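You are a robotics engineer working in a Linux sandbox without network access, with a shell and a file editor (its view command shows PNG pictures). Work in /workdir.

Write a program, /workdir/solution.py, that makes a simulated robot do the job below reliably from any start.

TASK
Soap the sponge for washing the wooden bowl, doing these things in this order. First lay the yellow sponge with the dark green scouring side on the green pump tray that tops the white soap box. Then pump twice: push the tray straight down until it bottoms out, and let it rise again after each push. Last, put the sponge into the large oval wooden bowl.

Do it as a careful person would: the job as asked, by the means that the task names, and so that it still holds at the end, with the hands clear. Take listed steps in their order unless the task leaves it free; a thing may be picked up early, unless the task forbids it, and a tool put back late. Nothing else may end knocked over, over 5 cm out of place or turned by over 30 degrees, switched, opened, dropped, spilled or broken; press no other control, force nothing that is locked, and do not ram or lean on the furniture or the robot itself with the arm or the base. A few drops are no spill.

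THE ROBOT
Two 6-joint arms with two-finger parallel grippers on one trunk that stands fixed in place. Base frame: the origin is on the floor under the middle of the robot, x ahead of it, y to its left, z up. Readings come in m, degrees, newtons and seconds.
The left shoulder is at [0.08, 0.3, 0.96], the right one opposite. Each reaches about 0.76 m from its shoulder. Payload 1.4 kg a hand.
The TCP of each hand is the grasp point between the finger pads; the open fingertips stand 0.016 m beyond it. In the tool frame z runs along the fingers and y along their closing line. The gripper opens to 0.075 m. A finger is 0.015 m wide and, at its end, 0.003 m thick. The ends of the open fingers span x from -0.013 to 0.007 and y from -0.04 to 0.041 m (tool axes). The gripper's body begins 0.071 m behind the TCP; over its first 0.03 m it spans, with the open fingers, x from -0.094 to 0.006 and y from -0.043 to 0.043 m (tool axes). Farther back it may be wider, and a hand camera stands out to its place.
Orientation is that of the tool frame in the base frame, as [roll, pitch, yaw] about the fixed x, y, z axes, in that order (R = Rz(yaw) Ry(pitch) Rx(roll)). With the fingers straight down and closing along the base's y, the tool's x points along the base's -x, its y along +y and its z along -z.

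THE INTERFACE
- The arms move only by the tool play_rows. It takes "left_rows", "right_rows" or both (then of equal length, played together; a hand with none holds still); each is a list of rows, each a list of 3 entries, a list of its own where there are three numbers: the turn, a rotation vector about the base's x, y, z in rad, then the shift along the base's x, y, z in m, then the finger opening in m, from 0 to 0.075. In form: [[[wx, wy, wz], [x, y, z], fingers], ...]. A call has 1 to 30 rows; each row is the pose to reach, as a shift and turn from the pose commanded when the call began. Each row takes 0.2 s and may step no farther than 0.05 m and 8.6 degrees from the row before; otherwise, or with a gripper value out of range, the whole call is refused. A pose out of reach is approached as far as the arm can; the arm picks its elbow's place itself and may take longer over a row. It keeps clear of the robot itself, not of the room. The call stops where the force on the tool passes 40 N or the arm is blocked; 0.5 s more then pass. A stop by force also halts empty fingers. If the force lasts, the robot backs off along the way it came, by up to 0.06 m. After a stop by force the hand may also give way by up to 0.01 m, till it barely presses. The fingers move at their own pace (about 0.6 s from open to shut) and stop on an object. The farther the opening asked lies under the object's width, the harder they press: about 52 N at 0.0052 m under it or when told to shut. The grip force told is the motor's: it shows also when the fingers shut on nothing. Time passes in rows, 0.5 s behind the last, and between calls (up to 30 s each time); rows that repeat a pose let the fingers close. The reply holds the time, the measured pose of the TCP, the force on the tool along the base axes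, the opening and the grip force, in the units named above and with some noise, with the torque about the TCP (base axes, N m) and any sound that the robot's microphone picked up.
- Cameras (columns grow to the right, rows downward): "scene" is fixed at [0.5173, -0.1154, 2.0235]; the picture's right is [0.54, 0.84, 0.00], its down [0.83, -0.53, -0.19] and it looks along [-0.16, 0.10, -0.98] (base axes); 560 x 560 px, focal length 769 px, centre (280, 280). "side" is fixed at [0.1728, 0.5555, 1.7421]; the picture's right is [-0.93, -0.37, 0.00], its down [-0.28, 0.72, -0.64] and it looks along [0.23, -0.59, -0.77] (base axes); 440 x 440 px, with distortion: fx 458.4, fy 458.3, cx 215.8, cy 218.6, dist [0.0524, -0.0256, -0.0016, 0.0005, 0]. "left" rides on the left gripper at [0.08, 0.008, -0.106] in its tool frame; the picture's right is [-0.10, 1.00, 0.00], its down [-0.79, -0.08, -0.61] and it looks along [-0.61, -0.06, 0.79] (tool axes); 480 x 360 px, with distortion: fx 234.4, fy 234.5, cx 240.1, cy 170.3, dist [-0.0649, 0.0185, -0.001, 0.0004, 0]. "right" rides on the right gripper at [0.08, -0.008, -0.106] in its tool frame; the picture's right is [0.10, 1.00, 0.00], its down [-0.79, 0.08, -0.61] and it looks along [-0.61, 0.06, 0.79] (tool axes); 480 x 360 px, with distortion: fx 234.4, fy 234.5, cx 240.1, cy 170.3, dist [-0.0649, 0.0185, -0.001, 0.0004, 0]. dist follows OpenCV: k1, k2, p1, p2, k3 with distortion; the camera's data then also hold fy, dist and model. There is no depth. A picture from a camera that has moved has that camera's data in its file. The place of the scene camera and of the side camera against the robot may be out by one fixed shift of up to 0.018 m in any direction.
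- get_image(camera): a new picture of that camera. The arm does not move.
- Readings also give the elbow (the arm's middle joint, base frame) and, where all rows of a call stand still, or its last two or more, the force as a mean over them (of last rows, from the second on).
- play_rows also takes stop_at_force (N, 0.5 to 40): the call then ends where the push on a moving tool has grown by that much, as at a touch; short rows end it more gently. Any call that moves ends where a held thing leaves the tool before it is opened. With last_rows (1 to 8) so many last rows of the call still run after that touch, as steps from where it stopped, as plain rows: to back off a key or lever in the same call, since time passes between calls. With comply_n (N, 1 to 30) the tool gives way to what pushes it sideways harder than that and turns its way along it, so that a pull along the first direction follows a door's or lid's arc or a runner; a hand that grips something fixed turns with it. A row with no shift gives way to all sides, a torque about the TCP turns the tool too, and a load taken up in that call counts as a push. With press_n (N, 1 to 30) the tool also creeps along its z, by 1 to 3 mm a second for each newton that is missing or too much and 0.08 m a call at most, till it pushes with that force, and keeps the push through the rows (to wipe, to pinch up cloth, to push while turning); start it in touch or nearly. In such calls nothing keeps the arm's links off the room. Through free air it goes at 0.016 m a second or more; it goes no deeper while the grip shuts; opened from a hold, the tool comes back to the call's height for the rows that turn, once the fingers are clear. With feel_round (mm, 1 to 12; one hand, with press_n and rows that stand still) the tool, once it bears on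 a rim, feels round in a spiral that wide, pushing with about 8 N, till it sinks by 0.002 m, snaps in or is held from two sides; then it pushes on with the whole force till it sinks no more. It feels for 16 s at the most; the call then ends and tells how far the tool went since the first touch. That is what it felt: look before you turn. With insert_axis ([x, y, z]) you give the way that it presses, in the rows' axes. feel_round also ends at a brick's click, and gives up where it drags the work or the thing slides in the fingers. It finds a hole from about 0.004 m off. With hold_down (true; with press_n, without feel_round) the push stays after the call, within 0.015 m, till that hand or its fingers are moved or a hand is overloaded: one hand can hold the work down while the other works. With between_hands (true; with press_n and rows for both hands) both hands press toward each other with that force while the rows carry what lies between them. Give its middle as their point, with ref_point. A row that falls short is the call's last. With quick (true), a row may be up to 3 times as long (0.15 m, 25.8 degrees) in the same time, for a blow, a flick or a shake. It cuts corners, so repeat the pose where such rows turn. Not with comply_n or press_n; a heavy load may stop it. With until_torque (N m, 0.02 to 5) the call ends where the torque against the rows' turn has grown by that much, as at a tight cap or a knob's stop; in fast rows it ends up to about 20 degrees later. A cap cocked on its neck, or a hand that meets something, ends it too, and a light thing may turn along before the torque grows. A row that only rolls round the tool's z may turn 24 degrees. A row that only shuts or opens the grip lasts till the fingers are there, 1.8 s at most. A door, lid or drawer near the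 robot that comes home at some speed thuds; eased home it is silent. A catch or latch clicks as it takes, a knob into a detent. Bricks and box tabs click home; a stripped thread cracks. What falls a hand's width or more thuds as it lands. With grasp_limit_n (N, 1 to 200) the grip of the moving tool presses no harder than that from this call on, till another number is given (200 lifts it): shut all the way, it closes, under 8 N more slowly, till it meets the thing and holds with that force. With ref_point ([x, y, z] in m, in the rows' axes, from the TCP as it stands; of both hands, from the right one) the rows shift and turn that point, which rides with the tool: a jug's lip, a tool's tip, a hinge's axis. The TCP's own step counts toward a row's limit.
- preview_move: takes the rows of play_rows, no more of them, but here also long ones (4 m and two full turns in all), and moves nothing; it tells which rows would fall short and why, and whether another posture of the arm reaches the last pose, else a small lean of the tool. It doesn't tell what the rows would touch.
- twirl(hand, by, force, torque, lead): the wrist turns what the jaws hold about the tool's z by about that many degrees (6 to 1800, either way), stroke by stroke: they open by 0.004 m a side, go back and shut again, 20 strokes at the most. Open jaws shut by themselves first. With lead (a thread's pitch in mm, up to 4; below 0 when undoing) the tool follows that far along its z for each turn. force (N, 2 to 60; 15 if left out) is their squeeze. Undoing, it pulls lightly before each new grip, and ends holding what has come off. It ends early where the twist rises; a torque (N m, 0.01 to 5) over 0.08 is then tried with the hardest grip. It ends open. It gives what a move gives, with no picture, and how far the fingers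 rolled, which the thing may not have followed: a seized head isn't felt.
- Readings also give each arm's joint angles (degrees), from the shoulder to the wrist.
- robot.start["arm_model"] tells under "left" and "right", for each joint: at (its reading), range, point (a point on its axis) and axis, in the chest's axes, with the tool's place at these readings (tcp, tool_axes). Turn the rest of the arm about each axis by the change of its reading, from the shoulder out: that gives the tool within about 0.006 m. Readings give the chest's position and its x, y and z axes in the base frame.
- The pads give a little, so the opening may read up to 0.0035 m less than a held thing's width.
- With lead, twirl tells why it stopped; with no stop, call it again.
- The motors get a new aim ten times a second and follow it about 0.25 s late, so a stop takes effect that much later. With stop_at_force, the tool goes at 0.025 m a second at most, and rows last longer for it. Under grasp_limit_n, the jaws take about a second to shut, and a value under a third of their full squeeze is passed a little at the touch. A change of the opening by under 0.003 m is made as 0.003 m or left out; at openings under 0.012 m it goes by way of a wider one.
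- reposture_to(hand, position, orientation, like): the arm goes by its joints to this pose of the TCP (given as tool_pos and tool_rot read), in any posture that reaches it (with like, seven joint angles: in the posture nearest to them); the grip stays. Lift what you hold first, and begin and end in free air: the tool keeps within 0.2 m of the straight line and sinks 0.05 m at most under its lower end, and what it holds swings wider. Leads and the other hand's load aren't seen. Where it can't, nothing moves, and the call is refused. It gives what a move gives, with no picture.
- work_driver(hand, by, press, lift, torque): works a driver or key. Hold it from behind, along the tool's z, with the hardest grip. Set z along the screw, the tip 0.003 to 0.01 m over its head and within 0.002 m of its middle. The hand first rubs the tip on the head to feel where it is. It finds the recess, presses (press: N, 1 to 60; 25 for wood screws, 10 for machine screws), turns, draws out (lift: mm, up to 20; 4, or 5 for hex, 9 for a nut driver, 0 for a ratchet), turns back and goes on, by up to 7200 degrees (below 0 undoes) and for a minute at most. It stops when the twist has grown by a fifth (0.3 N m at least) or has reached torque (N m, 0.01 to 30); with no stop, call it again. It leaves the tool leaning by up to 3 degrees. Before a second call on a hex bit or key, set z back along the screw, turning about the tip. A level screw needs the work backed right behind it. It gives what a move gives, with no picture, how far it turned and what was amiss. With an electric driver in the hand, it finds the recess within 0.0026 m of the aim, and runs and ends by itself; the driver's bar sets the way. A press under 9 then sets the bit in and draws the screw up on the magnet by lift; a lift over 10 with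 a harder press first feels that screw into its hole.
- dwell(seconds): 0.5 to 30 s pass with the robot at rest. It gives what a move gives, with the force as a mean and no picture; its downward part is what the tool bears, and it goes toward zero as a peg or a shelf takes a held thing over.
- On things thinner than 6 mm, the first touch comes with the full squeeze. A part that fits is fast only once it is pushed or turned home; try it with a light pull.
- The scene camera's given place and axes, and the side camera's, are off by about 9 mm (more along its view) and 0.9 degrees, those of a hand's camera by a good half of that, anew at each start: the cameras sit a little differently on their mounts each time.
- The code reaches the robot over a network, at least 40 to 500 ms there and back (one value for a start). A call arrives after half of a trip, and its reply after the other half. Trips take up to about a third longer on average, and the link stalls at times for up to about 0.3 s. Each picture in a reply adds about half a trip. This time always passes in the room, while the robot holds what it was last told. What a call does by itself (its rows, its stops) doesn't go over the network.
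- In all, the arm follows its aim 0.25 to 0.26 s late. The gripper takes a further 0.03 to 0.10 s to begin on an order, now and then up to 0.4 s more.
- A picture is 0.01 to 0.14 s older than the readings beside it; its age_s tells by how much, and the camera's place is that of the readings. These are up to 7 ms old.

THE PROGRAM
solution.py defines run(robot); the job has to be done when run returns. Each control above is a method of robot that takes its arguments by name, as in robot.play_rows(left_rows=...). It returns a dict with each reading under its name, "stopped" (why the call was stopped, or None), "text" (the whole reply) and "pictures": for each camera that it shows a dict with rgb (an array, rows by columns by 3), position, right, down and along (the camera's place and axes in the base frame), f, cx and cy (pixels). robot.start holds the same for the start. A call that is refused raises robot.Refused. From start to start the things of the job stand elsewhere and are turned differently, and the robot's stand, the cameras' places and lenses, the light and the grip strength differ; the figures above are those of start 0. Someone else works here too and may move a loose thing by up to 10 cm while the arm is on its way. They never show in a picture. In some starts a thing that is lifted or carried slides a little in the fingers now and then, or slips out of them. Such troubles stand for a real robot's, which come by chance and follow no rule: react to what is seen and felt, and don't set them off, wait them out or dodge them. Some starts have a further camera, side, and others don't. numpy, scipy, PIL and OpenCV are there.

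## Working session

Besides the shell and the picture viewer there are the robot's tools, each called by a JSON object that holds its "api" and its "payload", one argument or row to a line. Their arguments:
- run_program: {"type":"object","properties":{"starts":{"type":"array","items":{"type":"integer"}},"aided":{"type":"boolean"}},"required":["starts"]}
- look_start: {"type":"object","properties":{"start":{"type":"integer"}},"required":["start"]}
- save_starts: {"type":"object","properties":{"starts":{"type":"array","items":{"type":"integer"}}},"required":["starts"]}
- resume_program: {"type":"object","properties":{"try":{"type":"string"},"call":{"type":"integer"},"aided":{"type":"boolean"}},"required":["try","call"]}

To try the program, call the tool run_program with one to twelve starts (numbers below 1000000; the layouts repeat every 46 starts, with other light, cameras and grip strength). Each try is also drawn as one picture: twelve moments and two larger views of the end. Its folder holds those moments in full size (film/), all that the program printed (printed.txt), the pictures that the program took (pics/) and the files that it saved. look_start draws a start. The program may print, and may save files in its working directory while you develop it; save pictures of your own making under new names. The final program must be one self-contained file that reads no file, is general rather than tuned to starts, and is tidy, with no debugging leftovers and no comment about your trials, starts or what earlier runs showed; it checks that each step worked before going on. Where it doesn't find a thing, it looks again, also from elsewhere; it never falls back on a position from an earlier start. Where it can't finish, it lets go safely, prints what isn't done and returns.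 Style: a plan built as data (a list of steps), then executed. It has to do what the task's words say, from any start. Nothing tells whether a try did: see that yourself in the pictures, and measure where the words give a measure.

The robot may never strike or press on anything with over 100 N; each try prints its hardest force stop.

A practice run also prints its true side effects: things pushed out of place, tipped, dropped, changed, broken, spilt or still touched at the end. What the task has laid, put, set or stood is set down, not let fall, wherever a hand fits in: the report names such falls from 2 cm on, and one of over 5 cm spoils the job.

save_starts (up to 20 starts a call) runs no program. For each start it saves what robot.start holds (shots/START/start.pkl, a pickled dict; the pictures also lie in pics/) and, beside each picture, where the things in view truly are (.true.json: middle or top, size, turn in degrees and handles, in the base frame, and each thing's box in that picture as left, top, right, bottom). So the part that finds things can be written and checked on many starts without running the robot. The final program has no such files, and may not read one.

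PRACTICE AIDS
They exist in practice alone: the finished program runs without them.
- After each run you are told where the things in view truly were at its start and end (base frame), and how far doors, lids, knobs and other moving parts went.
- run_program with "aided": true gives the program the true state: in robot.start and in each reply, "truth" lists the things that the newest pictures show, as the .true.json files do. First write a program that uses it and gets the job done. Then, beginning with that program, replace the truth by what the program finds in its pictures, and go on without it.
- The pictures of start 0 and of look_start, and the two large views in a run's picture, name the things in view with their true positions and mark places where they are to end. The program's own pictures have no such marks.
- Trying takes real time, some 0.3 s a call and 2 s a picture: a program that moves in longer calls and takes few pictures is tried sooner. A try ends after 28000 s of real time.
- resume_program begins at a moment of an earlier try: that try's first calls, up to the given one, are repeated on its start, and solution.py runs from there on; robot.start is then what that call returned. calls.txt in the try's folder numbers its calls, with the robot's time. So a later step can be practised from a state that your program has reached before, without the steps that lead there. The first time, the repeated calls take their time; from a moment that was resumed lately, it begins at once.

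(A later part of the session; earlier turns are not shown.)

View /workdir/view/m_scene_0.png

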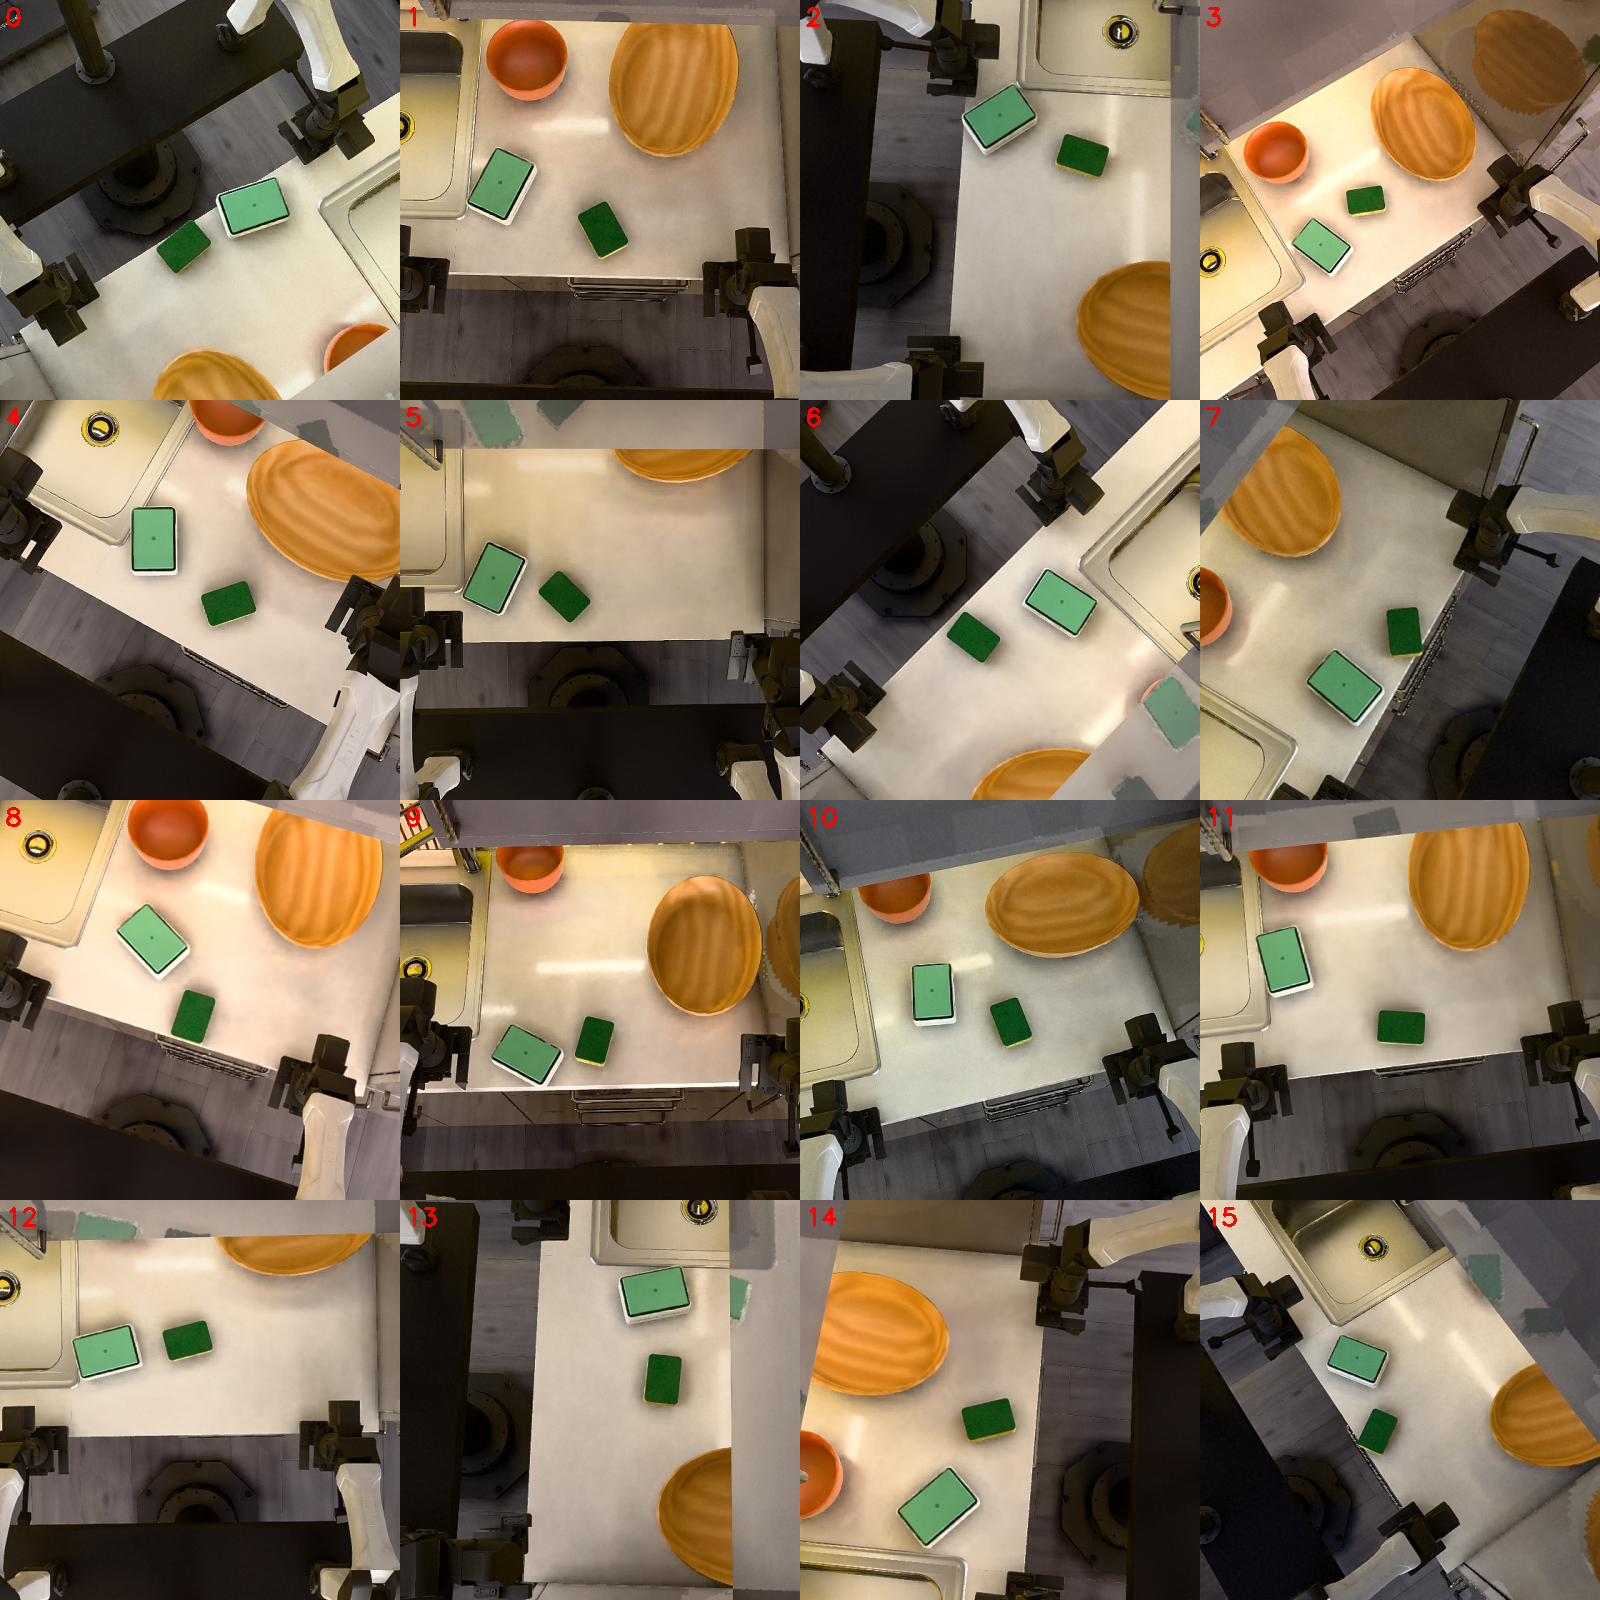

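View /workdir/view/m_scene_16.png

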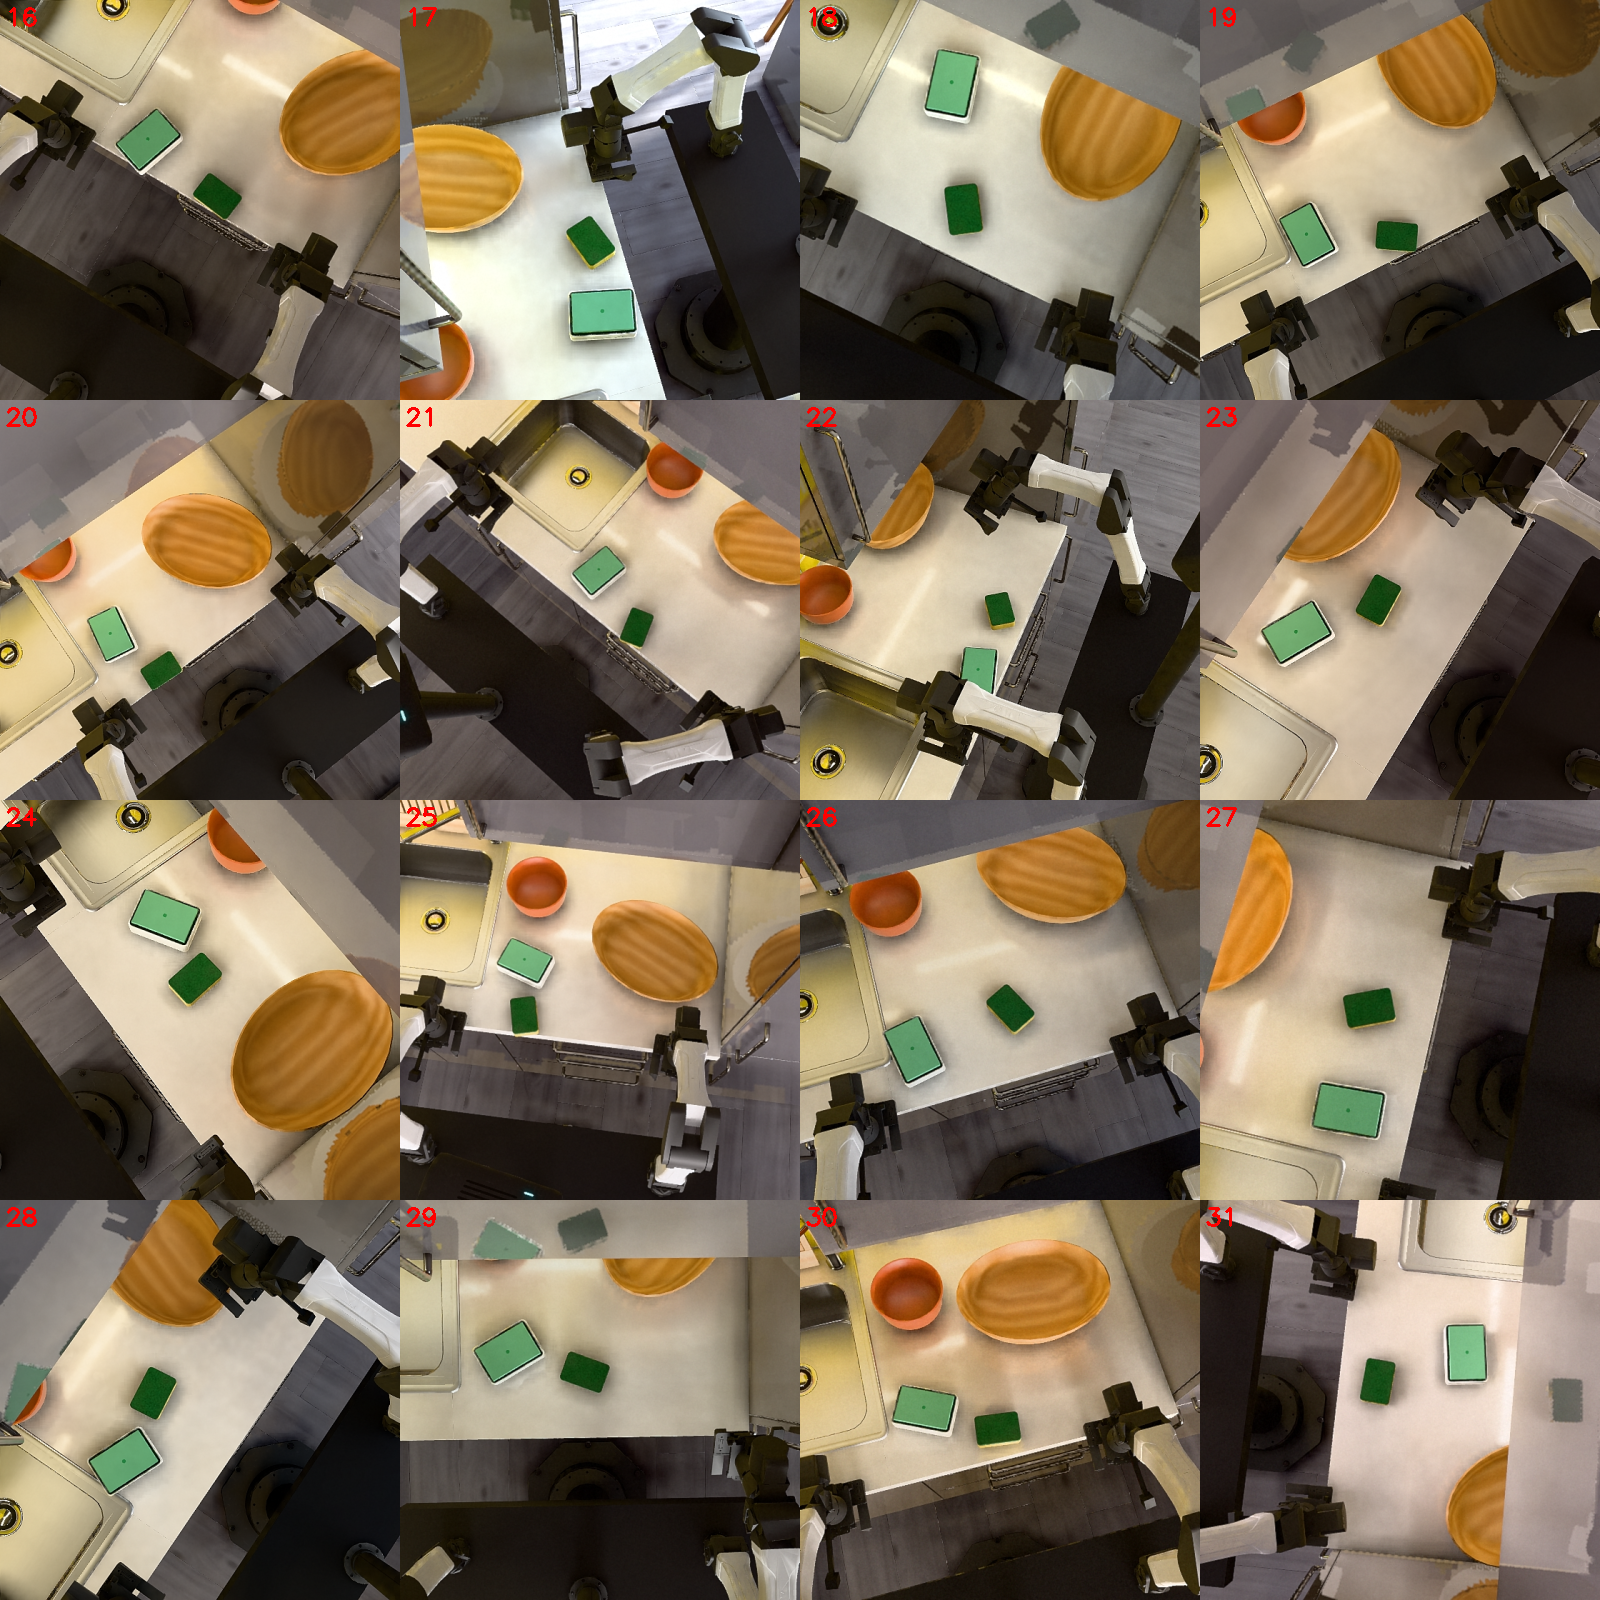

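View /workdir/view/m_scene_32.png

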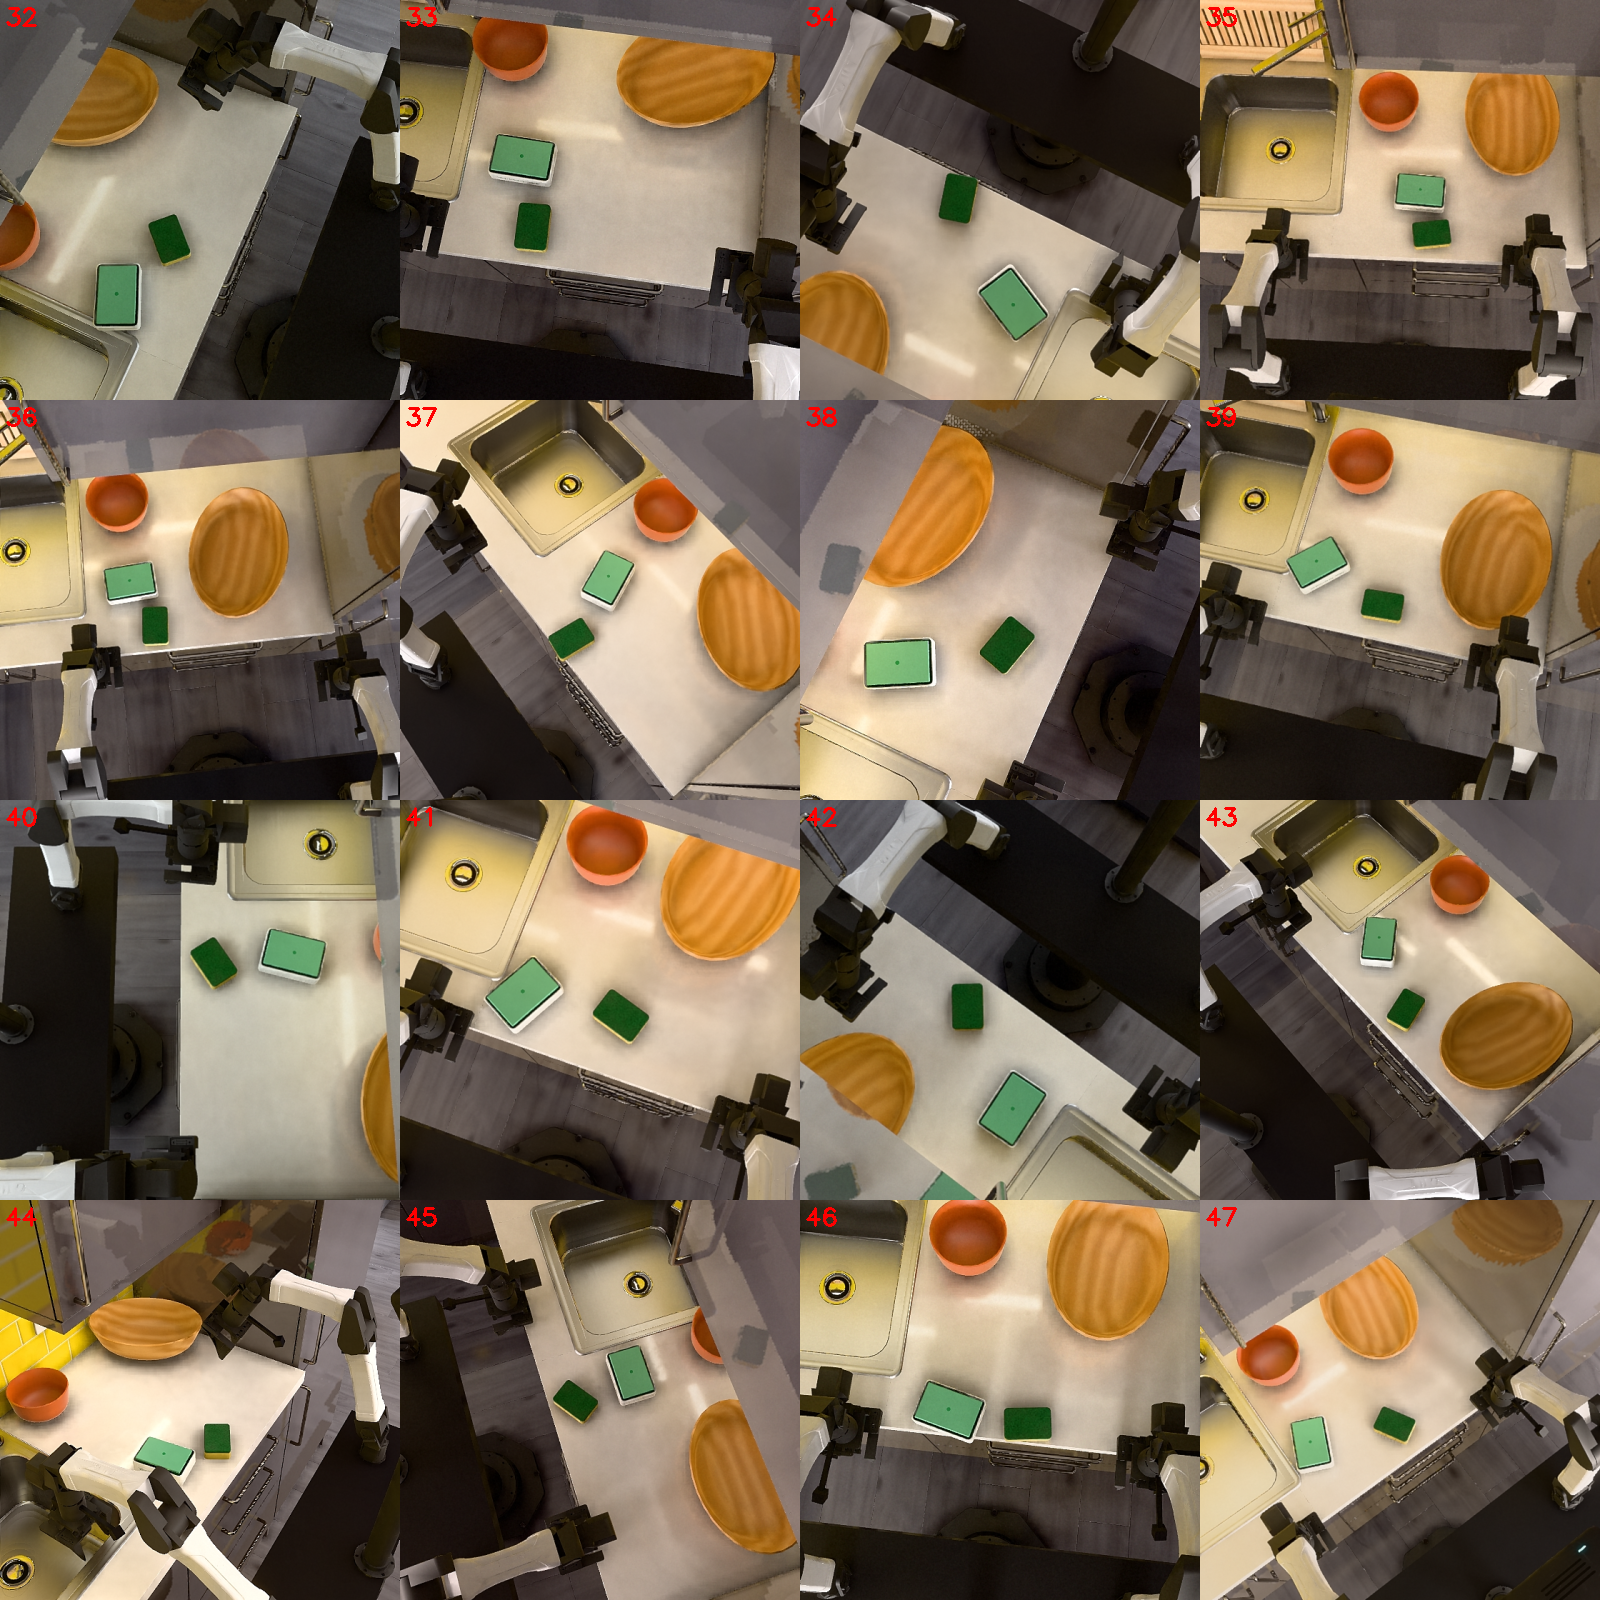

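View /workdir/view/m_side_0.png

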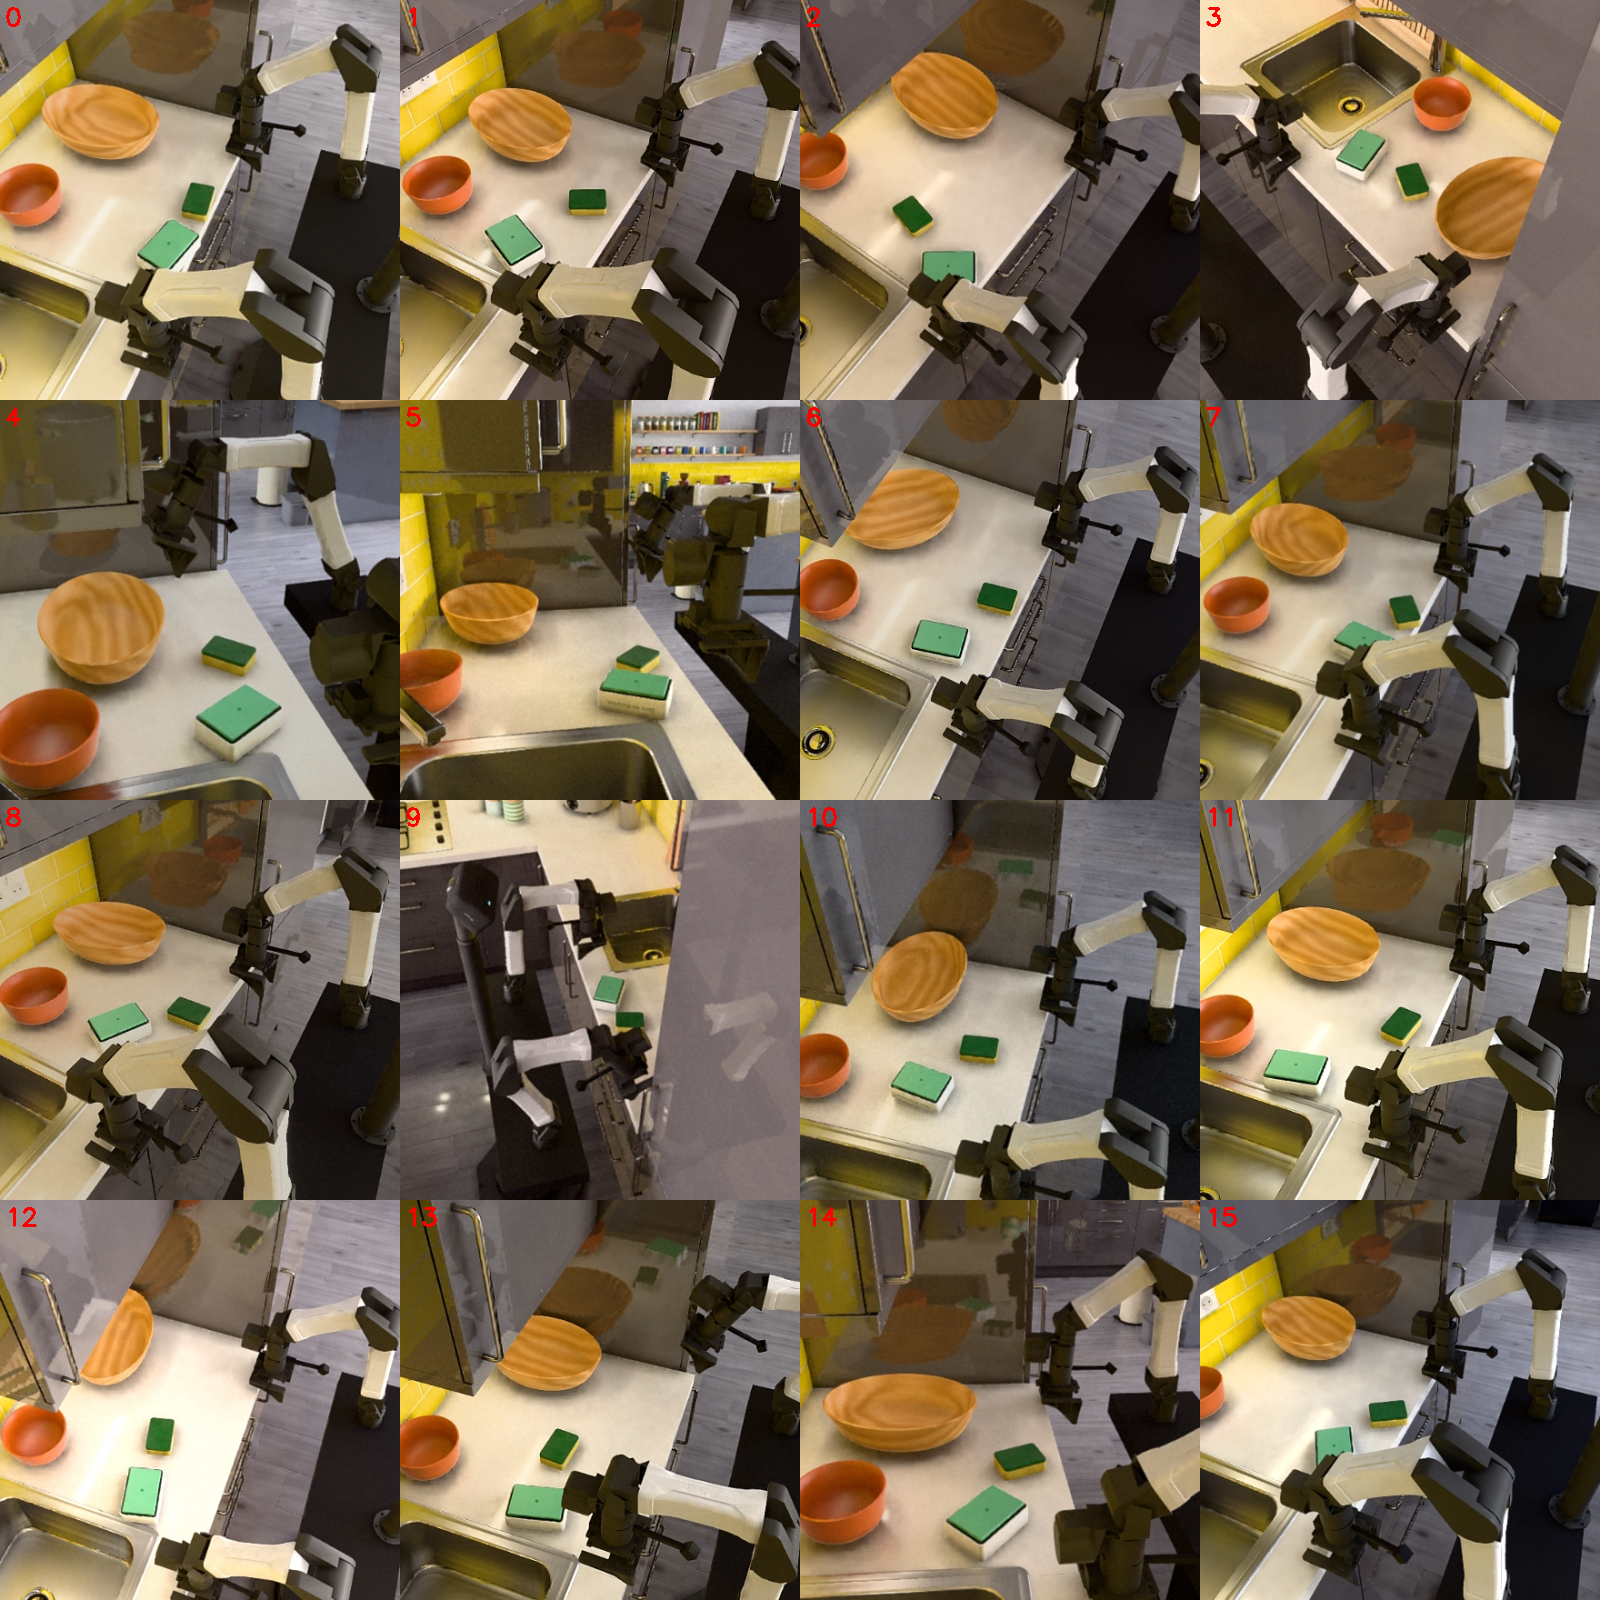

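```bash
cd /workdir; python3 - <<'E'
import pickle,numpy as np
seen=set()
for i in range(46):
    s=pickle.load(open(f'shots/{i}/start.pkl','rb'))
    print(i,s['chest position'],np.round(s['left_tool_pos'],2),np.round(s['left_tool_rot']),np.round(s['right_tool_pos'],2),np.round(s['right_tool_rot']),np.round(s['right_joint angles']),np.round(s['pictures']['scene']['position'],2),s['pictures']['scene']['f'],'dist' in s['pictures']['scene']) if i in (0,4,5,6,9,13,16,21,23,28,34,37,43,44) else None
    seen.add((tuple(np.round(s['chest position'],2)),str(np.round(s['chest axes'],2)),s['pictures']['left']['f'],s['pictures']['scene']['rgb'].shape))
print(seen)
E
python3 - <<'E'
import pickle,numpy as np,cv2
s=pickle.load(open('/workdir/shots/4/start.pkl','rb'))
a=s['pictures']['side']['rgb'][0:260,120:380,::-1]
s=pickle.load(open('/workdir/shots/11/start.pkl','rb'))
b=s['pictures']['side']['rgb'][40:220,250:430,::-1]
g=lambda im:(255*(cv2.resize(im,(600,600),interpolation=cv2.INTER_CUBIC)/255.)**0.55).astype(np.uint8)
cv2.imwrite('/workdir/view/a.png',np.hstack([g(a),g(b)]))
E
```

```text
0 [-0.0, 0.0002, 0.9599] [0.31 0.3  0.89] [180.   0. 180.] [ 0.31 -0.3   0.88] [-180.    1.  180.] [ -0.   8.   0. 118.  53.  90.  -0.] [ 0.52 -0.12  2.02] 769.3 False
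4 [-0.0002, -0.0, 0.96] [0.31 0.3  1.03] [-180.    0.  180.] [ 0.5  -0.3   1.04] [ 180.   29. -179.] [ 0. 21.  0. 69. 61. 90. -0.] [ 0.3  -0.08  1.99] 769.3 False
5 [-0.0002, 0.0001, 0.9599] [0.31 0.3  1.03] [180.   0. 180.] [ 0.31 -0.3   1.03] [ 179.   28. -179.] [  0. -21.   0. 111.  62.  89.  -0.] [0.43 0.02 2.07] 769.3 False
6 [-0.0002, 0.0, 0.96] [0.3  0.3  0.89] [179.  -1. 180.] [ 0.31 -0.3   0.88] [-180.    0. -180.] [  0.   8.   0. 118.  54.  90.  -0.] [ 0.49 -0.04  2.06] 769.3 False
9 [0.0001, 0.0001, 0.9598] [0.31 0.3  1.03] [180.   0. 180.] [ 0.31 -0.3   1.04] [-180.   29. -179.] [  0. -21.   0. 111.  61.  90.  -0.] [ 0.1  -0.    1.96] 699.6 False
13 [0.0, 0.0, 0.96] [0.31 0.3  1.03] [ 180.    0. -180.] [ 0.31 -0.3   1.03] [ 180.   29. -180.] [  0. -21.   0. 111.  61.  90.  -0.] [ 0.47 -0.18  1.99] 769.3 False
16 [-0.0001, 0.0, 0.96] [0.4  0.3  0.88] [-180.    0.  180.] [ 0.4  -0.3   0.88] [ 180.    0. -179.] [ 0. 27.  0. 93. 60. 90. -0.] [ 0.41 -0.1   2.03] 702.1 False
21 [-0.0, -0.0001, 0.9601] [0.31 0.3  1.03] [-180.    0. -180.] [ 0.24 -0.46  1.03] [-180.    0.  180.] [-36.   1.   0.  91.  88.  90. -36.] [ 0.18 -0.26  2.08] 599.2 False
23 [0.0, 0.0001, 0.9601] [0.24 0.46 1.03] [-180.   -0. -180.] [ 0.49 -0.3   1.03] [-180.   28. -180.] [-0. 21.  0. 69. 62. 90. -0.] [0.39 0.1  2.08] 769.3 False
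28 [0.0, 0.0002, 0.96] [0.31 0.3  1.03] [180.   0. 180.] [ 0.5  -0.3   1.04] [-180.   30.  180.] [-0. 21.  0. 69. 61. 90. -0.] [ 0.42 -0.03  2.04] 749.3 False
34 [0.0003, -0.0, 0.9601] [0.32 0.28 0.91] [-176.  -22.  179.] [ 0.49 -0.3   1.03] [-180.   28. -180.] [-0. 21.  0. 69. 62. 90. -0.] [ 0.36 -0.02  2.06] 769.3 False
37 [-0.0002, 0.0001, 0.96] [0.24 0.46 1.03] [ 179.   -0. -180.] [ 0.24 -0.46  1.15] [-159.   20. -176.] [-32. -13.   0.  78.  87.  96. -34.] [ 0.21 -0.15  2.04] 682.6 False
43 [-0.0001, -0.0001, 0.9599] [0.31 0.3  1.03] [180.   1. 180.] [ 0.24 -0.46  1.03] [-180.    0.  180.] [-36.   2.   0.  91.  88.  90. -36.] [ 0.13 -0.4   2.28] 769.3 False
44 [-0.0, 0.0, 0.9599] [0.5  0.3  0.88] [180.   0. 179.] [ 0.5  -0.3   1.04] [-180.   29. -179.] [ 0. 21.  0. 69. 62. 90. -0.] [-0.06  0.75  1.95] 769.3 False
{((np.float64(-0.0), np.float64(0.0), np.float64(0.96)), '[[1. 0. 0.]\n [0. 1. 0.]\n [0. 0. 1.]]', 234.4, (560, 560, 3)), ((np.float64(0.0), np.float64(-0.0), np.float64(0.96)), '[[ 1. -0.  0.]\n [ 0.  1.  0.]\n [ 0. -0.  1.]]', 234.4, (560, 560, 3))}
```

View /workdir/view/a.png

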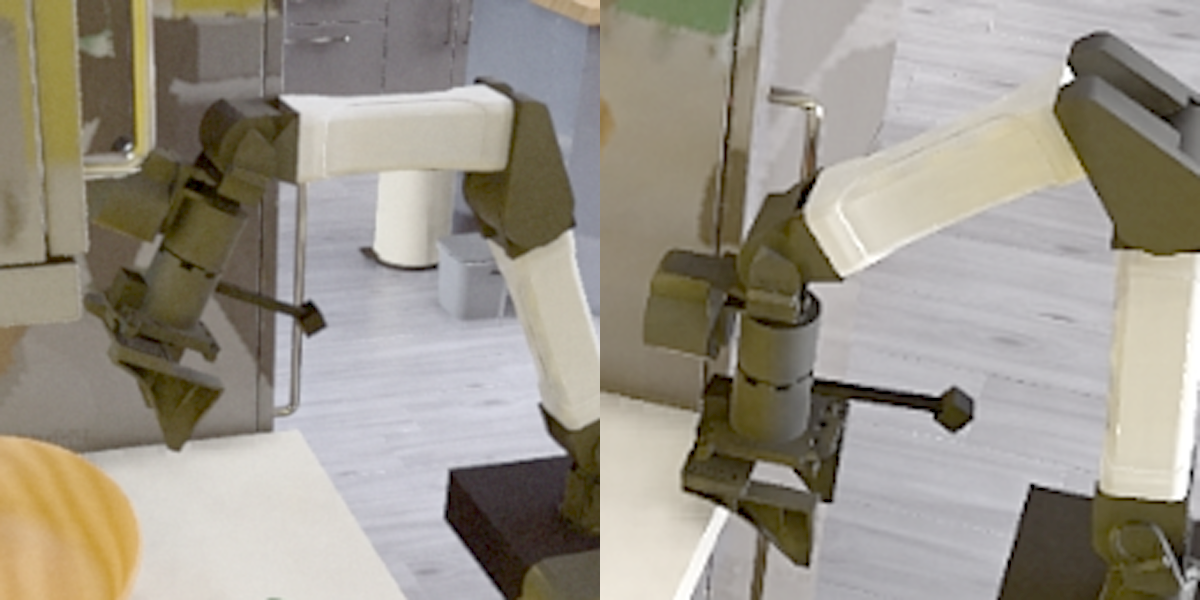

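```bash
cd /workdir; cat > kin.py <<'E'
import numpy as np, pickle, json, glob
from scipy.spatial.transform import Rotation as Rot
def load(i): return pickle.load(open(f'/workdir/shots/{i}/start.pkl','rb'))
def truth(i):
    T={}
    for f in glob.glob(f'/workdir/shots/{i}/pics/*.true.json'):
        for t in json.load(open(f))['things']: T[t['name']]=t
    return T
def rot(a,t):
    a=np.asarray(a,float);a=a/np.linalg.norm(a)
    return Rot.from_rotvec(a*t).as_matrix()
class Arm:
    def __init__(s,start,hand):
        m=start['arm_model'][hand]; k=[0,1,3,4,5,6]
        c=np.array(start['chest position'])
        s.at=np.radians(np.array(m['at'])[k]); s.rng=np.radians(np.array(m['range'])[k])
        s.P=np.array(m['point'])[k]+c; s.A=np.array(m['axis'])[k]; s.tcp=np.array(m['tcp'])+c; s.R=np.array(m['tool_axes']).T
    def fk(s,q):
        R=np.eye(3);t=np.zeros(3);P=[];A=[]
        for j in range(6):
            P.append(R@s.P[j]+t);A.append(R@s.A[j])
            r=rot(s.A[j],q[j]-s.at[j]); t=t+R@(s.P[j]-r@s.P[j]); R=R@r
        return R@s.tcp+t,R@s.R,np.array(P),np.array(A)
E
python3 - <<'E'
import sys; sys.path.insert(0,'/workdir')
from kin import *
np.set_printoptions(precision=4,suppress=True)
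for i in (0,4,37):
  for h in ('left','right'):
    s=load(i);a=Arm(s,h)
    p,R,P,A=a.fk(np.radians([0,0,90,0,90,0]))
    print(i,h,p,R.T.ravel());print(P.ravel());print(A.ravel())
    if i==0: print(np.degrees(a.rng).ravel())
E
```

```text
0 left [0.5653 0.3002 1.2399] [ 0.0001  0.0001 -1.     -0.0001  1.      0.0001  1.      0.0001  0.0001]
[0.06   0.3002 0.919  0.08   0.3002 0.9599 0.08   0.3002 1.2239 0.3251
 0.3001 1.2839 0.399  0.3002 1.3234 0.4344 0.3002 1.2839]
[ 0.      0.     -1.     -0.      1.      0.     -0.      1.      0.
 -0.      1.     -0.     -0.0001 -0.      1.     -1.     -0.0001 -0.0001]
[-148.  173.  -88.  118.    2.  175.  -88.   88.    2.  178. -118.  118.]
0 right [ 0.5653 -0.2998  1.24  ] [ 0.0001  0.     -1.      0.      1.      0.0001  1.     -0.      0.0001]
[ 0.06   -0.2998  0.919   0.08   -0.2998  0.9599  0.08   -0.2997  1.2239
  0.325  -0.2998  1.284   0.399  -0.2998  1.3234  0.4343 -0.2998  1.2839]
[ 0.      0.      1.     -0.      1.      0.     -0.      1.      0.
 -0.      1.      0.      0.      0.     -1.      1.     -0.      0.0001]
[-148.  173.  -88.  118.    2.  175.  -88.   88.    2.  178. -118.  118.]
4 left [0.5652 0.3    1.2401] [ 0.0001  0.0001 -1.     -0.      1.      0.0001  1.      0.      0.0001]
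[0.0598 0.3    0.9191 0.0798 0.3    0.96   0.0798 0.3    1.224  0.3248
 0.2999 1.2841 0.3988 0.3    1.3236 0.4341 0.3    1.284 ]
[ 0.      0.     -1.     -0.0001  1.      0.     -0.0001  1.      0.
 -0.0001  1.      0.     -0.0001 -0.      1.     -1.     -0.     -0.0001]
4 right [ 0.565 -0.3    1.24 ] [-0.0001  0.     -1.     -0.      1.      0.      1.     -0.      0.    ]
[ 0.0598 -0.3     0.9191  0.0798 -0.3     0.96    0.0798 -0.3     1.224
  0.3248 -0.3     1.2839  0.3987 -0.3     1.3235  0.4341 -0.3     1.2839]
[ 0.  0.  1. -0.  1.  0. -0.  1. -0. -0.  1. -0. -0. -0. -1.  1. -0.  0.]
37 left [0.5651 0.3001 1.2399] [-0.     -0.     -1.      0.0001  1.     -0.0001  1.     -0.0001 -0.    ]
[0.0598 0.3001 0.9191 0.0798 0.3001 0.96   0.0798 0.3001 1.224  0.3249
 0.3001 1.284  0.3988 0.3001 1.3234 0.4342 0.3001 1.2839]
[ 0.      0.     -1.     -0.      1.0001  0.     -0.      1.0001 -0.
 -0.      1.0001  0.      0.0001  0.0001  1.     -1.      0.0001  0.    ]
37 right [ 0.5651 -0.2998  1.2399] [-0.0002 -0.     -1.     -0.0001  1.     -0.      1.      0.0001 -0.0001]
[ 0.0598 -0.2999  0.9191  0.0798 -0.2999  0.96    0.0798 -0.2999  1.224
  0.3248 -0.2999  1.284   0.3988 -0.2999  1.3236  0.4342 -0.2998  1.284 ]
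[ 0.      0.      1.     -0.      1.      0.     -0.      1.     -0.
 -0.      1.     -0.     -0.0001 -0.     -1.      1.      0.0001 -0.0001]
```

```bash
cd /workdir; cat > lib0.py <<'E'
import numpy as np, pickle
from scipy.spatial.transform import Rotation as Rot
np.set_printoptions(precision=4,suppress=True,linewidth=200)
def rv(v): return Rot.from_rotvec(v).as_matrix()
def tool_R(az,tilt,spin=0):
    """fingers lean by tilt towards azimuth az; spin about fingers."""
    return rv([0,0,np.radians(az)])@rv([0,-np.radians(tilt),0])@np.diag([-1.,1,-1])@rv([0,0,np.radians(spin)])
class Dev:
    def __init__(s,robot):
        s.r=robot; s.last=robot.start; s.gap={'left':0.075,'right':0.075}; s.log=[]; s.truth={}
        s.note(robot.start,'start')
    def note(s,rep,tag):
        if 'right_tool_pos' in rep: s.last=rep
        for t in rep.get('truth',[]) if isinstance(rep.get('truth',[]),list) else rep['truth']['things']: s.truth[t['name']]=t
        s.log.append((tag,rep))
    def pose(s,h): return np.array(s.last[h+'_tool_pos']),Rot.from_euler('xyz',s.last[h+'_tool_rot'],degrees=True).as_matrix()
    def rows(s,h,rows,tag='',**k):
        rep=s.r.play_rows(**{h+'_rows':rows},**k); s.note(rep,tag); s.gap[h]=rows[-1][2]
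        print(tag,'t',rep['time_s'],'p',rep[h+'_tool_pos'],rep[h+'_tool_rot'],'F',rep[h+'_wrist_force'],'gap',rep[h+'_finger_gap'],rep[h+'_grip_force'],'stop',rep['stopped'],list(rep.get('pictures',{})))
        return rep
    def shift(s,h,d,w=(0,0,0),gap=None,step=0.03,hold=0,tag='',**k):
        d=np.array(d,float);w=np.array(w,float);gap=s.gap[h] if gap is None else gap
        n=int(max(1,np.ceil(np.linalg.norm(d)/step),np.ceil(np.degrees(np.linalg.norm(w))/7)))
        rows=[[(w*i/n).tolist(),(d*i/n).tolist(),gap] for i in range(1,n+1)]
        return s.rows(h,rows+[rows[-1]]*hold,tag,**k)
    def goto(s,h,p,R=None,**k):
        p0,R0=s.pose(h)
        w=Rot.from_matrix(R@R0.T).as_rotvec() if R is not None else np.zeros(3)
        return s.shift(h,np.array(p)-p0,w,**k)
    def pic(s,c,tag=''):
        rep=s.r.get_image(camera=c); s.note(rep,'pic '+c+' '+tag); return rep
    def save(s): pickle.dump(s.log,open('log.pkl','wb'))
E
cat lib0.py > solution.py; cat >> solution.py <<'E'
def sponge_axis(t):
    c=np.array(t['corners']);e=c[1]-c[0];f=c[2]-c[1]
    e=e if np.linalg.norm(e[:2])>np.linalg.norm(f[:2]) else f
    return np.degrees(np.arctan2(e[1],e[0]))
def run(robot):
    d=Dev(robot);h='right'
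    try:
        print(type(robot.start['truth']),[a for a in dir(robot) if not a.startswith('_')])
        rep=d.shift(h,[-0.02,0,0.15],tag='up'); print(rep['text']); print(rep.keys())
        sp=d.truth['sponge'];az=sponge_axis(sp)%180
        c=np.array(sp['centre']);R=tool_R(az,15)
        d.goto(h,c+[0,0,0.10],R,tag='above')
        d.goto(h,c+[0,0,0.10],R,tag='above2')
        rep=d.pic(h);print(rep['text'],rep.keys())
        c=np.array(d.truth['sponge']['centre'])
        d.goto(h,c+[0,0,0.05],R,tag='near')
        d.goto(h,c+[0,0,0.05],R,tag='near2')
        d.pic(h)
        d.goto(h,c+[0,0,0.008],R,tag='down',step=0.01)
        d.pic(h)
        for g in (0.06,0.055,0.05,0.045):
            d.shift(h,[0,0,0],gap=g,hold=2,tag='grip')
        d.pic(h);d.pic('side');print(d.truth['sponge'])
        d.shift(h,[0,0,0.1],tag='lift')
        d.pic(h);d.pic('side');print(d.truth['sponge'])
        t=d.truth['washing-up soap caddy'];az=t['yaw']%180
        R=tool_R(az,35);R=tool_R(az,15)
        print(robot.preview_move(right_rows=[[[0,0,0],[0,0.16,0],0.045]])['text'])
    finally:
        d.save()
E
```

```text
(no output)
```

{"api": "run_program", "payload": {
  "starts": [0],
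  "aided": true
}}

```text
start 0: the program ran to its end; ended at 24 s after 19 calls; force stops 0; side effects: washing sponge is still touched; picture: runs/004_start0/film.png
truly, at the start (base frame, m): sponge middle [0.41, -0.054, 0.926]; washing-up soap caddy middle [0.418, 0.106, 0.93], turned -104.0 degrees; soap caddy tray middle [0.418, 0.106, 0.954], slid to -0.0 (shut 0.0, open 0.008); wooden dough bowl middle [0.746, -0.178, 0.962], turned -3.0 degrees; linen top drawer middle [0.603, -0.106, 0.755], slid to 0.0 (shut 0.0, open 0.43); sink cupboard right door middle [0.409, 0.351, 0.512], turned to 0.0 degrees (shut 0.0, open 105.0)
truly, at the end (base frame, m): sponge middle [0.419, -0.047, 0.998]; washing-up soap caddy middle [0.418, 0.106, 0.93], turned -104.0 degrees; soap caddy tray middle [0.418, 0.106, 0.954], slid to -0.0 (shut 0.0, open 0.008); wooden dough bowl middle [0.746, -0.178, 0.962], turned -3.0 degrees; linen top drawer middle [0.603, -0.106, 0.755], slid to 0.0 (shut 0.0, open 0.43); sink cupboard right door middle [0.409, 0.351, 0.512], turned to 0.0 degrees (shut 0.0, open 105.0); terracotta bowl middle [0.784, 0.11, 0.953], turned -90.0 degrees
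truly, parts that move: soap caddy tray slides from 0 (shut) to 8 (open) mm: -0 at the start, -0 to -0 on the way, -0 at the end; linen top drawer slides from 0 (shut) to 430 (open) mm: 0 at the start, 0 to 0 on the way, 0 at the end; sink cupboard right door turns from 0 (shut) to 105 (open) degrees: 0 at the start, 0 to 0 on the way, 0 at the end
9, 90.4, -0.3]
right_elbow: [0.083, -0.3, 1.224]
right joints allow a turn about the tool's z of: [110.0, -100.0]
chest position: [-0.0, 0.0002, 0.9599]
chest axes: [[1.0, 0.0, 0.0], [0.0, 1.0, 0.0], [0.0, 0.0, 1.0]]
dict_keys(['stopped', 'text', 'time_s', 'left_tool_pos', 'left_tool_rot', 'left_wrist_force', 'left_moment', 'left_finger_gap', 'left_grip_force', 'left_joint angles', 'left_elbow', 'right_tool_pos', 'right_tool_rot', 'right_wrist_force', 'right_moment', 'right_finger_gap', 'right_grip_force', 'right_joint angles', 'right_elbow', "right joints allow a turn about the tool's z of", 'chest position', 'chest axes', 'truth', 'pictures'])
above t 5.2 p [0.3965, -0.0945, 1.0336] [-179.7, 15.0, -100.3] F [-3.9, -1.6, -3.0] gap 0.075 0.1 stop None []
above2 t 6.3 p [0.3979, -0.0884, 1.0308] [-179.4, 15.1, -97.4] F [-7.2, -3.9, -5.9] gap 0.075 0.0 stop None []
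taken dict_keys(['stopped', 'text', 'taken', 'truth', 'pictures'])
near t 8.5 p [0.4026, -0.0571, 0.9767] [178.7, 13.6, -83.2] F [-6.4, -4.2, -1.8] gap 0.075 0.0 stop None []
near2 t 9.7 p [0.4085, -0.0534, 0.9744] [179.3, 14.7, -82.7] F [-10.5, -4.6, -4.7] gap 0.075 0.0 stop None []
down t 12.3 p [0.4111, -0.0536, 0.934] [179.7, 14.8, -82.6] F [6.7, 5.5, 4.4] gap 0.0749 0.0 stop None []
grip t 15.1 p [0.4102, -0.0537, 0.9332] [179.6, 15.1, -82.7] F [4.4, 3.0, 3.1] gap 0.06 1.8 stop None []
grip t 16.8 p [0.4104, -0.0538, 0.933] [179.5, 15.2, -82.8] F [-1.9, -1.0, 0.3] gap 0.054 4.4 stop None []
grip t 18.4 p [0.4103, -0.0532, 0.9329] [179.8, 15.3, -82.7] F [2.6, 1.6, 1.4] gap 0.0483 6.6 stop stopped in row 2 (right hand): the held thing left the tool; the commanded pose is now the measured one []
grip t 19.9 p [0.41, -0.0535, 0.9329] [179.7, 15.3, -82.7] F [0.0, 0.5, 1.2] gap 0.0439 7.9 stop None []
{'name': 'sponge', 'centre': [0.408, -0.054, 0.926], 'corners': [[0.444, -0.093, 0.939], [0.433, -0.007, 0.914], [0.372, -0.015, 0.914], [0.384, -0.101, 0.913]], 'top_z': 0.943}
lift t 22.7 p [0.4193, -0.0475, 1.0075] [-177.4, 16.8, -81.9] F [4.3, 2.6, 1.4] gap 0.0437 7.3 stop None []
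{'name': 'sponge', 'centre': [0.419, -0.047, 0.998], 'corners': [[0.456, -0.085, 0.986], [0.445, 0.0, 0.988], [0.383, -0.008, 0.984], [0.394, -0.094, 1.008]], 'top_z': 1.016}
right hand would fall short: row 1 (row 1: joint 4 at its end (1 is at the shoulder); short by 0.15 m and 0.0 degrees; no clear posture reaches the last pose from here; it does with the tool turned by [4.0, -29.0, -8.0] degrees about the base axes)
```

```bash
cd /workdir; ls runs/004_start0 runs/004_start0/*/; cat runs/004_start0/calls.txt | cut -c1-200 | head -8; head -12 runs/004_start0/printed.txt | cut -c1-400; cat > tile.py <<'E'
import sys,cv2,numpy as np
out=sys.argv[1];n=int(sys.argv[2]);ims=[cv2.imread(f) for f in sys.argv[3:]]
ims=[cv2.resize(i,(int(i.shape[1]*360/i.shape[0]),360),interpolation=cv2.INTER_AREA) for i in ims]
rows=[np.hstack(ims[k:k+n]) for k in range(0,len(ims),n)];W=max(r.shape[1] for r in rows)
cv2.imwrite(out,np.vstack([np.pad(r,((0,0),(0,W-r.shape[1]),(0,0))) for r in rows]))
E
python3 tile.py view/a.png 3 $(ls runs/004_start0/pics/*.png | grep -v /000_)
```

```text
runs/004_start0:
calls.txt
film
film.png
log.pkl
pics
printed.txt
solution.py

runs/004_start0/film/:
00_0s.png
01_0s.png
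02_5s.png
03_5s.png
04_12s.png
05_12s.png
06_18s.png
07_18s.png
08_24s.png
09_24s.png
10_24s.png
11_24s.png

runs/004_start0/pics/:
000_left.json
000_left.png
000_right.json
000_right.png
000_scene.json
000_scene.png
000_side.json
000_side.png
005_right.json
005_right.png
008_right.json
008_right.png
011_right.json
011_right.png
017_right.json
017_right.png
018_side.json
018_side.png
020_right.json
020_right.png
021_side.json
021_side.png
1 1.9 s play_rows
2 5.2 s play_rows
3 6.3 s play_rows
4 6.8 s get_image
5 8.5 s play_rows
6 9.7 s play_rows
7 10.1 s get_image
8 12.3 s play_rows
<class 'list'> ['Refused', 'start']
up t 1.9 p [0.2871, -0.3027, 1.0302] [-179.6, 0.0, -180.0] F [-4.4, -1.3, -4.1] gap 0.075 0.1 stop None []
time_s: 1.9
left_tool_pos: [0.307, 0.3017, 0.8853]
left_tool_rot: [179.7, 0.3, 179.9]
left_wrist_force: [0.3, -0.3, 0.8]
left_moment: [0.02, 0.01, 0.0]
left_finger_gap: 0.075
left_grip_force: 0.1
left_joint angles: [-0.2, 7.9, 0.0, 118.2, 53.6, 90.3, -0.3]
left_elbow: [0.1162, 0.2999, 1.222]
right_tool_pos: [0.2871, -0.3027, 1.0302]
```

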